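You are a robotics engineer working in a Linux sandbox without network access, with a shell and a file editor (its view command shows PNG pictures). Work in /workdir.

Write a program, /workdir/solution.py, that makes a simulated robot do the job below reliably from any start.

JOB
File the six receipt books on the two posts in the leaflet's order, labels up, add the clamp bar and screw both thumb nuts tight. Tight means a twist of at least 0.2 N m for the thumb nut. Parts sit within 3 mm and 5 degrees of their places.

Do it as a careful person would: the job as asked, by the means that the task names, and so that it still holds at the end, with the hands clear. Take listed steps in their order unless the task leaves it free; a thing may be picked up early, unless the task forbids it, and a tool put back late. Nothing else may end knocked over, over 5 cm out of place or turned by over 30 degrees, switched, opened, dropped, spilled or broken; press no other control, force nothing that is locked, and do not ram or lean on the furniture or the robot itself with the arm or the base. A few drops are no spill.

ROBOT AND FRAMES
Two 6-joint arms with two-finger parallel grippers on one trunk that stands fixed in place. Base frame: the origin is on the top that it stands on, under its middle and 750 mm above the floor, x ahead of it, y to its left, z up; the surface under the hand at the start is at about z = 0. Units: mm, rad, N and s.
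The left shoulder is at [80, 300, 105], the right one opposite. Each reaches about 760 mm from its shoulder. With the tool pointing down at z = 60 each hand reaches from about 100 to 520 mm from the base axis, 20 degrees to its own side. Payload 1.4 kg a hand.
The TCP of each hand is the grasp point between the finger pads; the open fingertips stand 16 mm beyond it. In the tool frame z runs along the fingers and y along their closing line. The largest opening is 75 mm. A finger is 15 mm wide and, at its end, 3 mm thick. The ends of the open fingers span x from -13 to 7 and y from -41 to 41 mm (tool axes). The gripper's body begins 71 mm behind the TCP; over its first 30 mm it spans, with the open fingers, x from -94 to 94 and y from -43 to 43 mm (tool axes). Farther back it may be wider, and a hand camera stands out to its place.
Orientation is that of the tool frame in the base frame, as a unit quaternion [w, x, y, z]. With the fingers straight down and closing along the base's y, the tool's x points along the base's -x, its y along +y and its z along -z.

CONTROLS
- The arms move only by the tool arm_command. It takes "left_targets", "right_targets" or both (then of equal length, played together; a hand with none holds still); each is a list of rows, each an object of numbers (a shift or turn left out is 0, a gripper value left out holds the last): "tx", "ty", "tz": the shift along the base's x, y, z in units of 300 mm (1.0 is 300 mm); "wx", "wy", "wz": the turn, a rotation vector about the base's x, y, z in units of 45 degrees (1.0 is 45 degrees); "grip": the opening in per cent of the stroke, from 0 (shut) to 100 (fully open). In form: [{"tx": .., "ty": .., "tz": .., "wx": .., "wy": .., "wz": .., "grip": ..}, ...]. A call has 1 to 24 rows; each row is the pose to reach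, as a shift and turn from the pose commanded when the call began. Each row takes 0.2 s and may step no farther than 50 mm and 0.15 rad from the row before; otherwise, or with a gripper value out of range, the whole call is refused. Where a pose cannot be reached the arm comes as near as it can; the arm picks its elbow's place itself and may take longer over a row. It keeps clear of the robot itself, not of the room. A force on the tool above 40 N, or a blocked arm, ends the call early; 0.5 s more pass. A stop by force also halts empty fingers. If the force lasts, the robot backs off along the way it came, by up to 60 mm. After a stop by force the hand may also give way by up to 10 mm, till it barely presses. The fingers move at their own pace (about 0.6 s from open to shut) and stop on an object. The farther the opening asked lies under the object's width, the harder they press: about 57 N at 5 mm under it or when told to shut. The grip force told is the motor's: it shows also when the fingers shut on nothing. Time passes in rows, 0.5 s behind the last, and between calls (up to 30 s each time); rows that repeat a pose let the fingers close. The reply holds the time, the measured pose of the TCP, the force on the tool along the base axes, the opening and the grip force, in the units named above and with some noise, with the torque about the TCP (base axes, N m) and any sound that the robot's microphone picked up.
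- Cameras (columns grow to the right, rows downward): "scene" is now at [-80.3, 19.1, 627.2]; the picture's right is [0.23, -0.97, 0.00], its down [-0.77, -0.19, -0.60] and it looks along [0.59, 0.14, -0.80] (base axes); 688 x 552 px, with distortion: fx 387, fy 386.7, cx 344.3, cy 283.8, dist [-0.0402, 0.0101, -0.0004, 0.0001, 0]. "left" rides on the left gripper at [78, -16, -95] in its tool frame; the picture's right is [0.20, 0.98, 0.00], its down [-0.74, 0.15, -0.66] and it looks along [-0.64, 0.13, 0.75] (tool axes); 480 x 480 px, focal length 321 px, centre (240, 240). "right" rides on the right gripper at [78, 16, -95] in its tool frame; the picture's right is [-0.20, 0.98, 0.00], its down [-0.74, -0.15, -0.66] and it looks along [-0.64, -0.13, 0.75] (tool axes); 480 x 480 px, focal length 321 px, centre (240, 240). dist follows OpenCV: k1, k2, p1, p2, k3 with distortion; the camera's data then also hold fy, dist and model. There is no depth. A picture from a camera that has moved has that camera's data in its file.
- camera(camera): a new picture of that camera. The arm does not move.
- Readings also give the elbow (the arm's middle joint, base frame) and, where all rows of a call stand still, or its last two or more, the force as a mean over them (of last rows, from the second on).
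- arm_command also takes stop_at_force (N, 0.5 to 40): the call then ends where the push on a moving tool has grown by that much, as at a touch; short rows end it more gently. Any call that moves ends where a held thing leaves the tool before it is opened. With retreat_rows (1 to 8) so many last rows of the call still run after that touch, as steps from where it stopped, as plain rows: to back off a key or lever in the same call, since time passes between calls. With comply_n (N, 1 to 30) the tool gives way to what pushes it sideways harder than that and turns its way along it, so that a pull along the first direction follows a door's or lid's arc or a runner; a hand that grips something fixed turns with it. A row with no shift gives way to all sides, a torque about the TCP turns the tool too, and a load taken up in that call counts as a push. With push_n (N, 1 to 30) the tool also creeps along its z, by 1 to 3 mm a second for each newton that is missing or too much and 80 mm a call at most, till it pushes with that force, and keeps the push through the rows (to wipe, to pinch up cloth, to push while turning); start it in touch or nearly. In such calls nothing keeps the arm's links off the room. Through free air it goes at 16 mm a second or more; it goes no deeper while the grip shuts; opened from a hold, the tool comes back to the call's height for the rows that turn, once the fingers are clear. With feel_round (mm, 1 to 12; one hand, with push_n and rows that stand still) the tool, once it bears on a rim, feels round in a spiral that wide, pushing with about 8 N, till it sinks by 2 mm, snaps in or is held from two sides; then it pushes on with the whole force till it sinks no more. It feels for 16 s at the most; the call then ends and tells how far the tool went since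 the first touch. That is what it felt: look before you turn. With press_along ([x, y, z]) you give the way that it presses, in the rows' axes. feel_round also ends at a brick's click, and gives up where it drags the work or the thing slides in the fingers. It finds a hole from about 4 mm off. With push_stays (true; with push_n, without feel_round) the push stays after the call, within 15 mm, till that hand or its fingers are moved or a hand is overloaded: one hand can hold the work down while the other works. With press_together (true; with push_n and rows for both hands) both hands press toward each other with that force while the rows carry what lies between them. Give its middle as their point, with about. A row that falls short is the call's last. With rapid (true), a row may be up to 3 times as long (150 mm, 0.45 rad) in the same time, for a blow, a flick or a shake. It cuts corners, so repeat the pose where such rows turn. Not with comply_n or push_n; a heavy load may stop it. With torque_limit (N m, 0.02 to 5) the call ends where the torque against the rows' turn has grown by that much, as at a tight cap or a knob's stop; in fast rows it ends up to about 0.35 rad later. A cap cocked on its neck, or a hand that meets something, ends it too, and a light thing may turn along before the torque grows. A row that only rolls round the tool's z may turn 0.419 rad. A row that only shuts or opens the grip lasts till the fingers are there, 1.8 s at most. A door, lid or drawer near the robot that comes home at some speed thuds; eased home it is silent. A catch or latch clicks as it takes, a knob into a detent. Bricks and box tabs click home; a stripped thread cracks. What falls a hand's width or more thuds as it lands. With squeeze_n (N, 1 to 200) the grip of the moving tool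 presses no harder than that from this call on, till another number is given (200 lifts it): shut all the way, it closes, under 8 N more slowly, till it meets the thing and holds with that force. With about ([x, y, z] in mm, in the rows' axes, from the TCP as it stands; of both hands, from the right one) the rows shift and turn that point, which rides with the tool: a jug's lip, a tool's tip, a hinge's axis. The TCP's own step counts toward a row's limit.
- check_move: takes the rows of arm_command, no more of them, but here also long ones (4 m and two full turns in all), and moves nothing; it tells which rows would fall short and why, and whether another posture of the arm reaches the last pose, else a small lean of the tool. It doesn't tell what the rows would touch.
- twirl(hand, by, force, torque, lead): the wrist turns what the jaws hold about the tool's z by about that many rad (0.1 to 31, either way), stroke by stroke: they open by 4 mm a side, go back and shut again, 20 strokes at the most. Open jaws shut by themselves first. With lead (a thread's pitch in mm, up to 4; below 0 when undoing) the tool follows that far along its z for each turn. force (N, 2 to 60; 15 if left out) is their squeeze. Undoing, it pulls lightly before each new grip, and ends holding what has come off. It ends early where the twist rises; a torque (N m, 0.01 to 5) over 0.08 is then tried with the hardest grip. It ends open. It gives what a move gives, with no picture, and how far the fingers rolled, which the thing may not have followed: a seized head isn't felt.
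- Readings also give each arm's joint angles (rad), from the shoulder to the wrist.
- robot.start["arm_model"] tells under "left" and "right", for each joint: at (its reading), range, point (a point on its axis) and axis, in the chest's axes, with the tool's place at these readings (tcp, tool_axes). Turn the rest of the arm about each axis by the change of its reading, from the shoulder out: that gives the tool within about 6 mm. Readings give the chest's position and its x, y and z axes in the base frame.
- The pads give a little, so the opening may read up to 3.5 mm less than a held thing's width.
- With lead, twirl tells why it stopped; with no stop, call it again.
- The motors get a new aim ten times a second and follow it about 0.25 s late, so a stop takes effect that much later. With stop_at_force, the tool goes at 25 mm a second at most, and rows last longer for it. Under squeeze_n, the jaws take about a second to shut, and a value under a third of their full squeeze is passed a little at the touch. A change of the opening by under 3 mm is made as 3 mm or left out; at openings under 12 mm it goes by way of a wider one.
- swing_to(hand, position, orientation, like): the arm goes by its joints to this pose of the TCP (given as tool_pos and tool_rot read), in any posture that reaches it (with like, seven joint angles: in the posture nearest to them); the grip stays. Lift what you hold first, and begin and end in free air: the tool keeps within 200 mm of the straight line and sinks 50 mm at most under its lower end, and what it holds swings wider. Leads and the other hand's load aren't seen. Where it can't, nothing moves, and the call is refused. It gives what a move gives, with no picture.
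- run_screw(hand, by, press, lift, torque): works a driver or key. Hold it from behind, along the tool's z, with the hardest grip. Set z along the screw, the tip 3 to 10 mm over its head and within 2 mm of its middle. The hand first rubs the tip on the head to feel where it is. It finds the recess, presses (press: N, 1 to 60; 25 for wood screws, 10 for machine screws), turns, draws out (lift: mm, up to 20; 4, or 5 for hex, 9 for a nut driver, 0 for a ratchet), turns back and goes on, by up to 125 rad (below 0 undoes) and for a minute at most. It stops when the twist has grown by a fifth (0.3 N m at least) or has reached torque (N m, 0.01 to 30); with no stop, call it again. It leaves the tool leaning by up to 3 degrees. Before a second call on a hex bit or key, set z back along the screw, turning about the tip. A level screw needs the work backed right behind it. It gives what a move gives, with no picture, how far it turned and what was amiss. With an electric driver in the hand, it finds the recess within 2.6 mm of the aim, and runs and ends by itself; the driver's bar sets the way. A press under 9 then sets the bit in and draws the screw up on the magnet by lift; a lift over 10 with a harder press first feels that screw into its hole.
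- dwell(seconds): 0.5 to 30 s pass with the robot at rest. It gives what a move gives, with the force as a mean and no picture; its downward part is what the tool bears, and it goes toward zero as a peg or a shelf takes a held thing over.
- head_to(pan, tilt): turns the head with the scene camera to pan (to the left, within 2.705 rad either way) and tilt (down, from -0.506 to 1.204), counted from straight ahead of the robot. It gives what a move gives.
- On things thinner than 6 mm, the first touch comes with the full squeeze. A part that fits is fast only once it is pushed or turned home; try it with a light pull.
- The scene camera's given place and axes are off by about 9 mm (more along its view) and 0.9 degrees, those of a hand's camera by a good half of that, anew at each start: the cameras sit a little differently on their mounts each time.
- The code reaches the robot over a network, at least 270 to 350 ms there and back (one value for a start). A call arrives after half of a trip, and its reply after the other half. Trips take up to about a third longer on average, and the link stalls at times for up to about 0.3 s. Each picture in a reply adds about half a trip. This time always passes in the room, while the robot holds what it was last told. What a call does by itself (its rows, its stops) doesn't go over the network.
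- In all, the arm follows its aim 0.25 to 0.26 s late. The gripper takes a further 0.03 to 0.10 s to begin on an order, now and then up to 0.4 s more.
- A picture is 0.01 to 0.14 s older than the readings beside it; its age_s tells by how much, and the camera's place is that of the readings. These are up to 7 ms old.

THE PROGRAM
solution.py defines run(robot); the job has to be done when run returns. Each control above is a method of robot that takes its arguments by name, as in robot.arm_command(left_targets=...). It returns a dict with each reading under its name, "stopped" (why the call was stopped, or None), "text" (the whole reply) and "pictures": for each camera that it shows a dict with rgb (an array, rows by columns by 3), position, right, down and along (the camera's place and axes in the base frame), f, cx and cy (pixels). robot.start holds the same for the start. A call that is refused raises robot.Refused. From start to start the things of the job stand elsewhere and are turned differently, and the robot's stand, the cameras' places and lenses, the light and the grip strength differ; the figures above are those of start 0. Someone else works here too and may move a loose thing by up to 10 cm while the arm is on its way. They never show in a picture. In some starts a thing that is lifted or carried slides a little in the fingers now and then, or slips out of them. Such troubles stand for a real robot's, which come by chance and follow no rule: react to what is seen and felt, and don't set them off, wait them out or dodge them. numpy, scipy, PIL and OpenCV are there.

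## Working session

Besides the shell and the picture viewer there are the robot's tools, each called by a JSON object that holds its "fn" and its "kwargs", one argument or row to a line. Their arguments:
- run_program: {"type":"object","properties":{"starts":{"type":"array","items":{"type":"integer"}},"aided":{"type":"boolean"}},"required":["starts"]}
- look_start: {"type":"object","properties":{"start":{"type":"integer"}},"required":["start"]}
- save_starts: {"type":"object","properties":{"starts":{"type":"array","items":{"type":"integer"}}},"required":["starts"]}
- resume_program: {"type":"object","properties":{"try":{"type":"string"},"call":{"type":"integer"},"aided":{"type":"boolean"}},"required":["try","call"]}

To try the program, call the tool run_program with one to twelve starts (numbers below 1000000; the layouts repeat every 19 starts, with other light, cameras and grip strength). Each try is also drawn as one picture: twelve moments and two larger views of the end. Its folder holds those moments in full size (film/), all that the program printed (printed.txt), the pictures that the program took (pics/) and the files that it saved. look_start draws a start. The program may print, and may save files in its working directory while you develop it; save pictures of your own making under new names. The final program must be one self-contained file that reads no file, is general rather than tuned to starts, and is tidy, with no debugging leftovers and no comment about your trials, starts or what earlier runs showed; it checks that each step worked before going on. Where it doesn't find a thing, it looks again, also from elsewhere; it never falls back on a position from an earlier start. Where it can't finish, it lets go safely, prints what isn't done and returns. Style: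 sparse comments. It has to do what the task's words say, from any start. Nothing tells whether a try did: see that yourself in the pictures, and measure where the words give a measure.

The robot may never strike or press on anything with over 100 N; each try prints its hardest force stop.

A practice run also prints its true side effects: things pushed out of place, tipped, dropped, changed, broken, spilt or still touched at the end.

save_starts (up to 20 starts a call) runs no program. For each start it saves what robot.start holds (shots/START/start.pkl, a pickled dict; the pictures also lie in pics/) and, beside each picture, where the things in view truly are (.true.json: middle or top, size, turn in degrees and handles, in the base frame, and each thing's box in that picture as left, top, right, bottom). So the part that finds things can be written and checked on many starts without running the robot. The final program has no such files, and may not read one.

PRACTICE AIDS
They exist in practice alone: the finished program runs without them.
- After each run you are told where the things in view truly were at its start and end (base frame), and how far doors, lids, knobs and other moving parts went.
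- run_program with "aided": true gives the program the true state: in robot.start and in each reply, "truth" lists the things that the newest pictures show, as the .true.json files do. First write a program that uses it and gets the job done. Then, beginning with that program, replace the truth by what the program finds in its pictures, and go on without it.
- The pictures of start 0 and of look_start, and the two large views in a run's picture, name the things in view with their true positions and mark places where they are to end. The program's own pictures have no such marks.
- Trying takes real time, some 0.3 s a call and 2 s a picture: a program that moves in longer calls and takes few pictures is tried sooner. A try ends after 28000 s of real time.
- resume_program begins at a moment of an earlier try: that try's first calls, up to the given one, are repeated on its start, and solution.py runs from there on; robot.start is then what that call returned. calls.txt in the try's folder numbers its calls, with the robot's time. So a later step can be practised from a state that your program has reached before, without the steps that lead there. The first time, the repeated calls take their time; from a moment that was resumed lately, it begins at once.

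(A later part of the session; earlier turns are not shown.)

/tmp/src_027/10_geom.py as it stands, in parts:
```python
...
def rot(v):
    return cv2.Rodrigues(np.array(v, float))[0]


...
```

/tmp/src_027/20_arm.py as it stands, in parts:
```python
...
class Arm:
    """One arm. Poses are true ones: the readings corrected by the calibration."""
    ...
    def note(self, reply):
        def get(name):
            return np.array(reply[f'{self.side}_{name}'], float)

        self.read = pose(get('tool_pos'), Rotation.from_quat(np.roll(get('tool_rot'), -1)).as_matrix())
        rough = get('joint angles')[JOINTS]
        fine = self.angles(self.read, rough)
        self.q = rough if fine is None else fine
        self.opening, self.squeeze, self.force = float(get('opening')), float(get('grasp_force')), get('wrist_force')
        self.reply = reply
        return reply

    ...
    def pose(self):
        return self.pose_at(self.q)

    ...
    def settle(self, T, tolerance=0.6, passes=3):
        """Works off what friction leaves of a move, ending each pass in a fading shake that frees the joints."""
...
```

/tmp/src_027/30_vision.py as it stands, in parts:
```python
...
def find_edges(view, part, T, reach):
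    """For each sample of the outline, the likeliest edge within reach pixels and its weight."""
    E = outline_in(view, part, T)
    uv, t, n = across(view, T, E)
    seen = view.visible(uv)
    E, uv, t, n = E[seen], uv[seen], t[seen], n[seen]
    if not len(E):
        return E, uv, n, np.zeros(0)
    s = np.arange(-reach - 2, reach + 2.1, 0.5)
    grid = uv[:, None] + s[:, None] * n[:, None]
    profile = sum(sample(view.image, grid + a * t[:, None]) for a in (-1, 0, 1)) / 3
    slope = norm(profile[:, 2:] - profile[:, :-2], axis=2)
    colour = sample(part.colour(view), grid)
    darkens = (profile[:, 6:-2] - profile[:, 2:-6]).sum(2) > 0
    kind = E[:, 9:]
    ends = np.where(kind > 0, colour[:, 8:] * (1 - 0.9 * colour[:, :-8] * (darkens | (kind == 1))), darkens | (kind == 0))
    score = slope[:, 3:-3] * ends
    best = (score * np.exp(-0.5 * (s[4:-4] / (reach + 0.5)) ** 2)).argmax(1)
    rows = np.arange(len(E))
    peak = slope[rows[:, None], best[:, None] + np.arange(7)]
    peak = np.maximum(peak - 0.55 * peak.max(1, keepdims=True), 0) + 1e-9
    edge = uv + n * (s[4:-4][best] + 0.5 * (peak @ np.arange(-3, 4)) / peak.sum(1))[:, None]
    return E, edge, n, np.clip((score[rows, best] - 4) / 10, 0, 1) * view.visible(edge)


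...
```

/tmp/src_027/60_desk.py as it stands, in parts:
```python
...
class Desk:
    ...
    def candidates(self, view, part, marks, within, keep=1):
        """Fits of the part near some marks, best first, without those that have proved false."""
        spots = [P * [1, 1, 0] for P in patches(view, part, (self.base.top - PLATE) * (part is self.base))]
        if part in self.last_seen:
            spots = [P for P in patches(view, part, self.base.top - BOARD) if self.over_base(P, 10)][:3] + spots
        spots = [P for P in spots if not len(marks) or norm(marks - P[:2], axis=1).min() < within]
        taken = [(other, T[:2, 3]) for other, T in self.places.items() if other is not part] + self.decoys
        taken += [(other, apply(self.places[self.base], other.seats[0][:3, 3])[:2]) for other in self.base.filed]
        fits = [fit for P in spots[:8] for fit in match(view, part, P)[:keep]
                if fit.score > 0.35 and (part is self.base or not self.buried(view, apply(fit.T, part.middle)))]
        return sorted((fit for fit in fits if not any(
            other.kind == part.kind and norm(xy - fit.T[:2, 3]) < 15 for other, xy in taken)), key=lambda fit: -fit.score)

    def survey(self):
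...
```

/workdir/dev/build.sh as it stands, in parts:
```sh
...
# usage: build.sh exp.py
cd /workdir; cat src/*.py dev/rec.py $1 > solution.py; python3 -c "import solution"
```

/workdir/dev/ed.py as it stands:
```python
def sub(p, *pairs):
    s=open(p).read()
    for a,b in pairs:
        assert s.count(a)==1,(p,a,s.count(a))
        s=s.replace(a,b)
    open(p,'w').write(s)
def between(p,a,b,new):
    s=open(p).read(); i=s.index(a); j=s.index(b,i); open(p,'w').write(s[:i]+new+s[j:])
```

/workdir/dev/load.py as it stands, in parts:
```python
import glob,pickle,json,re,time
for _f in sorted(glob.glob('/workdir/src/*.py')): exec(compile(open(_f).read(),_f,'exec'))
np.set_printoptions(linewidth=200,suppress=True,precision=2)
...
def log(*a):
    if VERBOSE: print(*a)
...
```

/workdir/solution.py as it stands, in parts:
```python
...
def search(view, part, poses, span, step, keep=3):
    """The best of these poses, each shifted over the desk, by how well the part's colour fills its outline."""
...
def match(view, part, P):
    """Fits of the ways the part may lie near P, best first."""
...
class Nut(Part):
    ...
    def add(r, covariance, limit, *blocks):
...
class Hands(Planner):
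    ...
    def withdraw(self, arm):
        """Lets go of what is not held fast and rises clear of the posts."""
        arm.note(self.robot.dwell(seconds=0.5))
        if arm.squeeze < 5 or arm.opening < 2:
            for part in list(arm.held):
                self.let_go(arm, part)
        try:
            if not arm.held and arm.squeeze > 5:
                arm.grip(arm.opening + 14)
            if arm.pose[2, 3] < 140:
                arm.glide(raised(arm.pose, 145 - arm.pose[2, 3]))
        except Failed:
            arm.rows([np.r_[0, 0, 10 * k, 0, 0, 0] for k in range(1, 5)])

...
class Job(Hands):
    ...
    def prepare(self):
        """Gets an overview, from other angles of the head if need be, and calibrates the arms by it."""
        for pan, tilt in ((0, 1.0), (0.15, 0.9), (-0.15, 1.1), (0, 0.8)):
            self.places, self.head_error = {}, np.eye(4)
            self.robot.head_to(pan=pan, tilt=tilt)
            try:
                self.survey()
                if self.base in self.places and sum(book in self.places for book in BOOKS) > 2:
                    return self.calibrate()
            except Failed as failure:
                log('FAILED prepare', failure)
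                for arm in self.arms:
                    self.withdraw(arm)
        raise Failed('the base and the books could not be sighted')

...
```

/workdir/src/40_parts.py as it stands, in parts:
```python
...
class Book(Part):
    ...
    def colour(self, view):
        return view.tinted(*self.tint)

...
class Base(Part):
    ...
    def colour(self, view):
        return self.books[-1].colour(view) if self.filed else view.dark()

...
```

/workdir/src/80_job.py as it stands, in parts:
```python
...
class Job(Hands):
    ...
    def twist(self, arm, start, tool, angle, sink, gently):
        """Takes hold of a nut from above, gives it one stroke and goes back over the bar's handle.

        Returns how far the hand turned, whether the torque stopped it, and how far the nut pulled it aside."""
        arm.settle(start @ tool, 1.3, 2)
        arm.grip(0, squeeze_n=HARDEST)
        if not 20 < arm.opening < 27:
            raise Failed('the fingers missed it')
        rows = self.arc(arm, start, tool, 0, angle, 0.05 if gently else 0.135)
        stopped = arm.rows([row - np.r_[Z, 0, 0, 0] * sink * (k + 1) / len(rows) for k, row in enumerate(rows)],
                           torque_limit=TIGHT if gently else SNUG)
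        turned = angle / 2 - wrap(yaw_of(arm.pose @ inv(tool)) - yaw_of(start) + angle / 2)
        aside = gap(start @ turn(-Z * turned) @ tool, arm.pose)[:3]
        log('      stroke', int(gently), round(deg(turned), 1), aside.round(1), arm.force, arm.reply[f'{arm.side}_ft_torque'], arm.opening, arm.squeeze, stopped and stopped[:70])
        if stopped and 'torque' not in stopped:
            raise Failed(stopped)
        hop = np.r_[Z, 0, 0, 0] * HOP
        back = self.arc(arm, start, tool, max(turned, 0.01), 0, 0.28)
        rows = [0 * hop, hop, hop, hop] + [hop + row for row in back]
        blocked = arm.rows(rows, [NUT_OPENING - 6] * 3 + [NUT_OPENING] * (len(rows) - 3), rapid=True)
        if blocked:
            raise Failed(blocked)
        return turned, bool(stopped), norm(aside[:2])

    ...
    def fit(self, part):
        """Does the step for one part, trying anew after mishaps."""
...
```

```bash
cd /workdir; cat > /tmp/v.py <<'E'
exec(open('/workdir/dev/load.py').read())
st,L=pickle.load(open('/workdir/runs/027_start253/log.pkl','rb'))
for i in range(466,490):
    n,k,r=L[i]
    if 'left_targets' in k:
        t=k['left_targets'][-1]
        print(i+1,len(k['left_targets']),np.array([t['tx'],t['ty'],t['tz']])*300,np.array([t['wx'],t['wy'],t['wz']])*45,r['left_tool_pos'],r['left_opening'],r['left_joint angles'],r['stopped'])
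E
python3 /tmp/v.py
```

```text
467 13 [  0.17  -1.3  -19.65] [0.14 0.03 1.04] [472.8, -7.6, 122.5] 36.3 [0.744, 0.817, 0.0, 0.726, 1.251, 2.101, 0.962] None
468 12 [-0.63  1.9   0.95] [ 0.07 -0.05  0.16] [471.1, -5.5, 121.4] 36.3 [0.744, 0.803, 0.0, 0.752, 1.244, 2.103, 0.96] None
469 1 [0. 0. 0.] [0. 0. 0.] [471.3, -5.8, 121.1] 23.9 [0.744, 0.801, 0.0, 0.759, 1.237, 2.103, 0.96] None
470 14 [ 8.91  9.98 -0.19] [   2.55   -1.51 -104.96] [481.9, 8.0, 119.9] 23.8 [0.513, 0.724, 0.0, 0.904, 1.108, 1.086, -0.897] None
471 11 [-8.75 -9.98 15.9 ] [ -2.52   1.49 103.75] [471.9, -4.4, 138.7] 35.8 [0.74, 0.822, 0.0, 0.651, 1.311, 2.1, 0.937] None
472 13 [  0.27  -1.3  -15.48] [-0.35  0.07  1.01] [472.6, -6.0, 123.3] 35.8 [0.742, 0.808, 0.0, 0.737, 1.248, 2.1, 0.96] None
473 1 [0. 0. 0.] [0. 0. 0.] [472.3, -5.4, 123.4] 24.1 [0.74, 0.806, 0.0, 0.74, 1.248, 2.101, 0.958] None
474 14 [ 8.91  9.98 -0.19] [   2.55   -1.51 -104.96] [480.9, 4.8, 122.0] 23.9 [0.518, 0.737, 0.0, 0.874, 1.129, 1.082, -0.892] None
475 11 [-8.76 -9.98 15.9 ] [ -2.52   1.49 103.78] [472.5, -6.1, 139.6] 36.0 [0.742, 0.819, 0.0, 0.654, 1.302, 2.094, 0.939] None
476 13 [ -0.33   0.4  -16.61] [0.31 0.32 1.1 ] [471.9, -5.5, 120.9] 36.0 [0.742, 0.815, 0.0, 0.735, 1.253, 2.101, 0.958] None
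477 1 [0. 0. 0.] [0. 0. 0.] [471.8, -5.9, 120.9] 22.5 [0.742, 0.819, 0.0, 0.726, 1.26, 2.1, 0.958] None
478 14 [ 8.91  9.98 -0.19] [   2.55   -1.51 -104.96] [481.0, 5.7, 119.5] 22.4 [0.52, 0.731, 0.0, 0.89, 1.119, 1.093, -0.895] None
479 11 [-8.78 -9.98 15.91] [ -2.52   1.49 103.95] [471.1, -4.6, 138.8] 36.4 [0.742, 0.827, 0.0, 0.641, 1.321, 2.098, 0.935] None
480 13 [  1.08  -1.1  -16.04] [-0.38 -0.19  1.23] [473.2, -7.3, 122.9] 36.4 [0.742, 0.824, 0.0, 0.71, 1.264, 2.1, 0.965] None
481 12 [-1.02  1.6  -0.14] [ 0.17 -0.26 -0.07] [472.1, -5.8, 122.5] 36.4 [0.742, 0.798, 0.0, 0.759, 1.234, 2.1, 0.962] None
482 1 [0. 0. 0.] [0. 0. 0.] [472.3, -5.4, 122.8] 23.7 [0.742, 0.805, 0.0, 0.745, 1.244, 2.101, 0.96] None
483 14 [ 8.91  9.98 -0.19] [   2.55   -1.51 -104.96] [480.8, 4.9, 121.3] 23.7 [0.518, 0.73, 0.0, 0.888, 1.119, 1.082, -0.899] None
484 11 [-8.82 -9.98 15.92] [ -2.53   1.5  104.28] [473.6, -5.2, 138.7] 35.7 [0.738, 0.82, 0.0, 0.656, 1.3, 2.098, 0.942] None
485 13 [ -1.42  -0.5  -16.18] [0.31 0.32 0.74] [470.4, -5.1, 117.9] 35.7 [0.744, 0.813, 0.0, 0.747, 1.253, 2.103, 0.963] None
486 12 [ 1.78 -0.6   4.62] [-0.75 -0.66 -0.02] [473.1, -6.5, 126.7] 35.7 [0.742, 0.803, 0.0, 0.737, 1.246, 2.103, 0.962] None
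487 1 [0. 0. 0.] [0. 0. 0.] [469.4, -7.8, 136.6] 0.0 [0.749, 0.782, 0.0, 0.738, 1.251, 2.103, 0.962] None
489 1 [0. 0. 0.] [0. 0. 0.] [469.6, -7.7, 136.1] 14.0 [0.749, 0.782, 0.0, 0.738, 1.251, 2.103, 0.963] None
490 1 [-0.09  0.08 11.03] [-0. -0. -0.] [471.3, -8.7, 136.5] 14.0 [0.747, 0.827, 0.0, 0.653, 1.306, 2.103, 0.962] None
```

```bash
cd /workdir; python3 - <<'E'
exec(open('dev/ed.py').read())
sub('src/80_job.py',("arm.settle(start @ tool, 1.3, 2)","arm.settle(start @ tool, 1.3)"))
E
cat > /tmp/slips.py <<'E'
import glob,pickle,sys
import numpy as np
for f in sorted(glob.glob('/workdir/runs/0*/log.pkl')):
    try: st,L=pickle.load(open(f,'rb'))
    except Exception as e: continue
    for i,(n,k,r) in enumerate(L):
        if 'left the tool' in (r.get('stopped') or ''):
            side='left' if 'left_targets' in k else 'right'
            P=np.array(r[side+'_tool_pos'])
            prev=[t for m in L[max(0,i-3):i] for t in m[2].get('truth',[])]
            Pp=next(np.array(m[2][side+'_tool_pos']) for m in L[i-1::-1] if side+'_tool_pos' in m[2])
            cand=[t for t in prev if any(x in t['name'] for x in('book','nut','bar'))]
            if not cand: print(f.split('/')[-2],i+1,P,'no truth');continue
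            name=min(cand,key=lambda t:np.linalg.norm(np.array(t['centre'])-Pp))['name']
            after=[t for m in L[i+1:i+9] for t in m[2].get('truth',[]) if t['name']==name]
            base=[t for m in L[i+1:i+9] for t in m[2].get('truth',[]) if 'base' in t['name']]
            t=min(after,key=lambda t:np.linalg.norm(np.array(t['centre'])-P)) if after else None
            print(f.split('/')[-2],i+1,name[:8],'tool',P.round(),'->',t and (t['centre'],t['tilt']),'base',base and base[0]['centre'][:2])
E
python3 /tmp/slips.py
```

```text
012_start19 72 january  tool [282. 107.  56.] -> ([291.0, 111.0, 41.0], 90) base [280.0, 114.0]
022_start131 77 january  tool [304.  98. 168.] -> ([277.0, 75.0, 14.0], 18) base [366.0, 180.0]
022_start131 101 january  tool [253.  59.  64.] -> ([271.0, 78.0, 15.0], 21) base [366.0, 180.0]
022_start131 305 june rec tool [200.  14. 141.] -> ([207.0, 14.0, 6.0], 0) base [366.0, 180.0]
025_start191 277 thumb nu tool [ 489. -291.   56.] -> ([494.0, -294.0, 16.0], 0) base [391.0, 91.0]
025_start196 429 thumb nu tool [228. -62.  57.] -> ([218.0, -100.0, 8.0], 180) base [447.0, -25.0]
025_start199 422 thumb nu tool [240. 147. 182.] -> ([252.0, 124.0, 100.0], 0) base [254.0, 166.0]
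025_start199 447 thumb nu tool [265. 182. 188.] -> ([280.0, 92.0, 100.0], 0) base [273.0, 134.0]
025_start199 493 thumb nu tool [278. 154. 192.] -> ([308.0, 62.0, 100.0], 0) base [295.0, 102.0]
025_start199 525 thumb nu tool [290. 116. 174.] -> ([313.0, 56.0, 100.0], 0) base [299.0, 96.0]
025_start205 425 thumb nu tool [241. 114.  56.] -> ([251.0, 123.0, 12.0], 90) base [398.0, 194.0]
025_start206 73 january  tool [362. -60.  48.] -> ([364.0, -66.0, 42.0], 91) base [361.0, -76.0]
026_start228 107 thumb nu tool [ 398. -153.   91.] -> ([420.0, -204.0, 16.0], 0) base [280.0, 114.0]
026_start228 219 february tool [370. 340.  64.] -> ([363.0, 340.0, 14.0], 0) base [280.0, 114.0]
026_start232 56 thumb nu tool [ 459. -166.   58.] -> ([463.0, -171.0, 9.0], 11) base [333.0, -30.0]
026_start232 369 clamp ba tool [287. 118.  58.] -> ([287.0, 118.0, 10.0], 0) base [334.0, -31.0]
026_start241 252 february tool [379. 108.  76.] -> ([414.0, 126.0, 21.0], 15) base [411.0, -81.0]
026_start241 275 february tool [373. 112.  75.] -> ([412.0, 125.0, 20.0], 15) base [411.0, -81.0]
027_start250 195 april re tool [ 217. -156.   64.] -> ([224.0, -182.0, 14.0], 0) base [363.0, 140.0]
027_start250 289 june rec tool [257. -23.  64.] -> ([290.0, -64.0, 12.0], 6) base [363.0, 140.0]
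027_start250 315 june rec tool [281. -76. 163.] -> ([290.0, -66.0, 12.0], 6) base [363.0, 140.0]
027_start251 139 april re tool [ 229. -238.  129.] -> ([220.0, -247.0, 14.0], 0) base [333.0, -30.0]
027_start251 193 may rece tool [290. 250.  89.] -> ([276.0, 260.0, 14.0], 0) base [333.0, -30.0]
027_start263 81 february tool [435. 198. 148.] -> ([435.0, 199.0, 14.0], 0) base [362.0, -75.0]
027_start263 162 april re tool [ 299. -249.   98.] -> ([280.0, -290.0, 14.0], 0) base [362.0, -75.0]
027_start263 209 may rece tool [352. 187. 135.] -> ([344.0, 190.0, 14.0], 0) base [362.0, -75.0]
027_start265 75 january  tool [195.  30. 146.] -> ([202.0, 44.0, 6.0], 0) base [409.0, 187.0]
```

```bash
cd /workdir; cat src/10_geom.py src/50_calib.py
```

```text
"""Files six receipt books on a two-post base, adds the clamp bar and tightens both thumb nuts."""
import itertools
from collections import namedtuple
from contextlib import suppress

import cv2
import numpy as np
from numpy.linalg import norm
from scipy.optimize import least_squares
from scipy.spatial.transform import Rotation

rad = np.radians
X, Y, Z = np.eye(3)


def rot(v):
    return cv2.Rodrigues(np.array(v, float))[0]


def rotvec(R):
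    return Rotation.from_matrix(R).as_rotvec()


def pose(p=(0, 0, 0), R=None):
    T = np.eye(4)
    T[:3, 3] = p
    if R is not None:
        T[:3, :3] = R
    return T


def turn(v):
    return pose(R=rot(v))


def inv(T):
    return pose(-T[:3, :3].T @ T[:3, 3], T[:3, :3].T)


def apply(T, P):
    return np.asarray(P, float) @ T[:3, :3].T + T[:3, 3]


def nudge(x):
    return pose(x[:3], rot(x[3:6]))


def unit(v):
    return v / (norm(v, axis=-1, keepdims=True) + 1e-12)


def ortho(R):
    U, _, V = np.linalg.svd(R)
    return U @ V


def wrap(a):
    return (a + np.pi) % (2 * np.pi) - np.pi


def yaw_of(T):
    return np.arctan2(T[1, 0], T[0, 0])


def tilt_of(T):
    return np.arccos(np.clip(T[2, 2], -1, 1))


def flat(x, y, z, yaw):
    return pose([x, y, z], rot(Z * yaw))


def grounded(T):
    return flat(*T[:2, 3], 0, yaw_of(T))


def gap(A, B):
    """Shift and turn, in the outer frame's axes, that take A to B."""
    return np.r_[B[:3, 3] - A[:3, 3], rotvec(B[:3, :3] @ A[:3, :3].T)]


def moved(T, x):
    return pose(T[:3, 3] + x[:3], rot(x[3:6]) @ T[:3, :3])


def raised(T, dz):
    return pose(Z * dz) @ T


CORNERS = np.array(list(itertools.product((0, 1), repeat=3)))


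def corners(lo, hi):
    return np.where(CORNERS, hi, lo).astype(float)


DOWN = pose(R=np.diag([-1.0, 1.0, -1.0]))


def downward(p, yaw, pitch=0.0):
    """Tool pose with the camera looking toward yaw; a positive pitch leans the fingers that way."""
    return pose(p) @ turn(Z * yaw) @ turn(-Y * pitch) @ DOWN


class Failed(Exception):
    """A step did not work and may be tried anew."""


def finger_tips(views, arm):
    """Directions of both finger tips in the hand camera: they stay dark while the background changes."""
    bright = np.sort([view.image.sum(2) for view in views], 0)[-2]
    view, tips = views[0], []
    for P in apply(inv(arm.mount), open_tips()):
        u, v = np.clip(np.rint(P[:2] / P[2] * view.focal + view.centre), 60, 420).astype(int)
        patch = cv2.resize(bright[v - 60:v + 60, u - 60:u + 60], None, fx=4, fy=4, interpolation=cv2.INTER_LINEAR)
        dark = patch < np.median(patch[:120]) * 0.72
        labels = cv2.connectedComponents(dark.astype(np.uint8))[1]
        rows, columns = np.nonzero(labels == np.bincount(labels[-1][dark[-1]], minlength=2)[1:].argmax() + 1)
        if len(rows) < 2000 or rows.min() < 8:
            return None
        top = rows < rows.min() + 12
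        tips.append([u - 60 + (columns[top].mean() - 1.5) / 4, v - 60 + (rows.min() - 2) / 4])
    return (np.array(tips) - view.centre) / view.focal


def open_tips():
    return (FINGER_TIP + Y * OPEN / 2) * [[1, -1, 1], [1, 1, 1]]


def carried(J, lever):
    """Twists (columns) moved to a point that lies lever away."""
    return np.vstack([J[:3] + np.cross(J[3:].T, lever).T, J[3:]])


def calibrate(arms, tips, sightings, places):
    """Fits the arms' joint offsets, their camera mounts, their feet and the parts' places to what was seen.

    A sighting is (arm, joint angles, part, its pose in the camera frame, covariance in the base's axes)."""
    parts = list(dict.fromkeys(s[2] for s in sightings))
    column = {arm: 15 * i for i, arm in enumerate(arms)}
    column.update({part: 15 * len(arms) + 6 * i for i, part in enumerate(parts)})
    size = 15 * len(arms) + 6 * len(parts)
    spread = np.r_[rad([1.5, 2, 2, 2, 2, 3]), 6, 6, 6, rad([0.6] * 3), 10, 10, 10]

    def add(r, covariance, limit, *blocks):
        J = np.zeros((len(r), size))
        for at, block in blocks:
            J[:, at:at + block.shape[1]] = block
        W = np.linalg.inv(covariance)
        W = W / (1 + r @ W @ r / limit ** 2)
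        normal[:] += J.T @ W @ J
        pull[:] += J.T @ W @ r

    for limit in (100, 100, 30, 10, 6, 4, 4, 4, 4, 4):
        normal, pull = np.zeros((size, size)), np.zeros(size)
        for arm in arms:
            at = column[arm]
            add(np.r_[arm.offsets, gap(arm.given_mount, arm.mount), arm.shift], np.diag(spread ** 2), 100,
                (at, np.eye(15)))
            add(gap(arm.tool, arm.pose_at(arm.home))[:3], np.eye(3) * 4 ** 2, 100,
                (at, arm.chain(arm.home + arm.offsets)[1][:3]), (at + 12, np.eye(3)))
            for tip, seen in zip(open_tips(), tips.get(arm, ())):
                P = apply(inv(arm.mount), tip)
                J = np.c_[np.eye(2), -P[:2] / P[2]] / P[2] @ arm.mount[:3, :3].T
                J = J @ carried(np.eye(6), tip - arm.mount[:3, 3])[:3]
                add(P[:2] / P[2] - seen, np.eye(2) * 0.0015 ** 2, 2 * limit, (at + 6, -J))
        for arm, q, part, seen, covariance in sightings:
            tool, J = arm.pose_at(q), arm.chain(q + arm.offsets)[1]
            camera = tool @ arm.mount
            T = camera @ seen
            mount = carried(np.kron(np.eye(2), tool[:3, :3]), T[:3, 3] - camera[:3, 3])
            add(gap(places[part], T), covariance, limit, (column[part], -np.eye(6)),
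                (column[arm], np.c_[carried(J, T[:3, 3] - tool[:3, 3]), mount, np.eye(6)[:, :3]]))
        for part in parts:
            T, on_board = places[part], isinstance(part, Book)
            r = np.r_[T[2, 3] - BOARD * on_board, -T[1, 2], T[0, 2]]
            add(r, np.diag([0.4, rad(0.15), rad(0.15)]) ** 2, limit if on_board else 100, (column[part] + 2, np.eye(3)))
        step = -np.linalg.solve(normal + 1e-6 * np.eye(size), pull)
        for arm in arms:
            x = step[column[arm]:]
            arm.offsets, arm.mount, arm.shift = arm.offsets + x[:6], moved(arm.mount, x[6:12]), arm.shift + x[12:15]
        for part in parts:
            places[part] = moved(places[part], step[column[part]:])
```

```bash
cd /workdir; cat > dev/final.py <<'E'
import glob,re,ast,builtins,collections
src=''.join(open(f).read() for f in sorted(glob.glob('/workdir/src/*.py')))
src=src.replace("""            except Failed as failure:
                log('FAILED prepare', failure)
""","""            except Failed:
""")
src=''.join(l for l in src.splitlines(True) if not re.match(r'\s*log\(',l))
assert not re.search(r'(?<![.\w])log\(',src)
tree=ast.parse(src)
open('/workdir/solution.py','w').write(src)
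words=collections.Counter(re.findall(r'\w+',src))
names=set()
for n in ast.walk(tree):
    if isinstance(n,(ast.FunctionDef,ast.ClassDef)): names.add(n.name)
    if isinstance(n,ast.Attribute) and isinstance(n.ctx,ast.Store): names.add(n.attr)
    if isinstance(n,ast.Name) and isinstance(n.ctx,ast.Store): names.add(n.id)
    if isinstance(n,ast.alias): names.add(n.asname or n.name)
print('used once:',[n for n in names if words[n]<2])
loads={n.attr for n in ast.walk(tree) if isinstance(n,ast.Attribute) and isinstance(n.ctx,ast.Load)}
print('attrs never read:',{n.attr for n in ast.walk(tree) if isinstance(n,ast.Attribute) and isinstance(n.ctx,ast.Store)}-loads)
for f in ast.walk(tree):
    if isinstance(f,ast.FunctionDef):
        st={n.id for n in ast.walk(f) if isinstance(n,ast.Name) and isinstance(n.ctx,ast.Store)}|{a.arg for a in f.args.args}
        ld={n.id for n in ast.walk(f) if isinstance(n,ast.Name) and isinstance(n.ctx,ast.Load)}
        if st-ld-{'_','self'}: print('unused in',f.name,st-ld-{'_','self'})
defined={n.id for n in ast.walk(tree) if isinstance(n,ast.Name) and isinstance(n.ctx,ast.Store)}|names|{a.arg for n in ast.walk(tree) if isinstance(n,ast.arguments) for a in n.args+[x for x in (n.vararg,n.kwarg) if x]}|set(dir(builtins))|{n.name for n in ast.walk(tree) if isinstance(n,ast.ExceptHandler)}
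print('undefined:',{n.id for n in ast.walk(tree) if isinstance(n,ast.Name)}-defined)
print('lines',src.count('\n'),'long',[i+1 for i,l in enumerate(src.splitlines()) if len(l)>120])
E
python3 dev/final.py; python3 -c "import solution"
```

```text
used once: ['nudge', 'force']
attrs never read: {'force', 'reply'}
unused in grasps {'T'}
undefined: set()
lines 1901 long [575, 1164]
```

```bash
cd /workdir; python3 - <<'E'
exec(open('dev/ed.py').read())
sub('src/10_geom.py',("""def nudge(x):
    return pose(x[:3], rot(x[3:6]))


""",""))
sub('src/20_arm.py',("""        self.opening, self.squeeze, self.force = float(get('opening')), float(get('grasp_force')), get('wrist_force')
        self.reply = reply
""","""        self.opening, self.squeeze = float(get('opening')), float(get('grasp_force'))
"""))
open('dev/rec.py','a').write('''_note = Arm.note
def _note2(self, reply):
    self.force, self.reply = np.array(reply[f'{self.side}_wrist_force']), reply
    return _note(self, reply)
Arm.note = _note2
def nudge(x): return pose(x[:3], rot(x[3:6]))
''')
sub('src/30_vision.py',("""    ends = np.where(kind > 0, colour[:, 8:] * (1 - 0.9 * colour[:, :-8] * (darkens | (kind == 1))), darkens | (kind == 0))
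""","""    ends = colour[:, 8:] * (1 - 0.9 * colour[:, :-8] * (darkens | (kind == 1)))
    ends = np.where(kind > 0, ends, darkens | (kind == 0))
"""))
sub('src/60_desk.py',("""        return sorted((fit for fit in fits if not any(
            other.kind == part.kind and norm(xy - fit.T[:2, 3]) < 15 for other, xy in taken)), key=lambda fit: -fit.score)
""","""        taken = [xy for other, xy in taken if other.kind == part.kind]
        fits = [fit for fit in fits if all(norm(xy - fit.T[:2, 3]) >= 15 for xy in taken)]
        return sorted(fits, key=lambda fit: -fit.score)
"""))
E
python3 dev/final.py; dev/build.sh dev/full.py; rm -rf /tmp/src_029; cp -r src /tmp/src_029
```

```text
used once: []
attrs never read: set()
unused in grasps {'T'}
undefined: set()
lines 1898 long []
```

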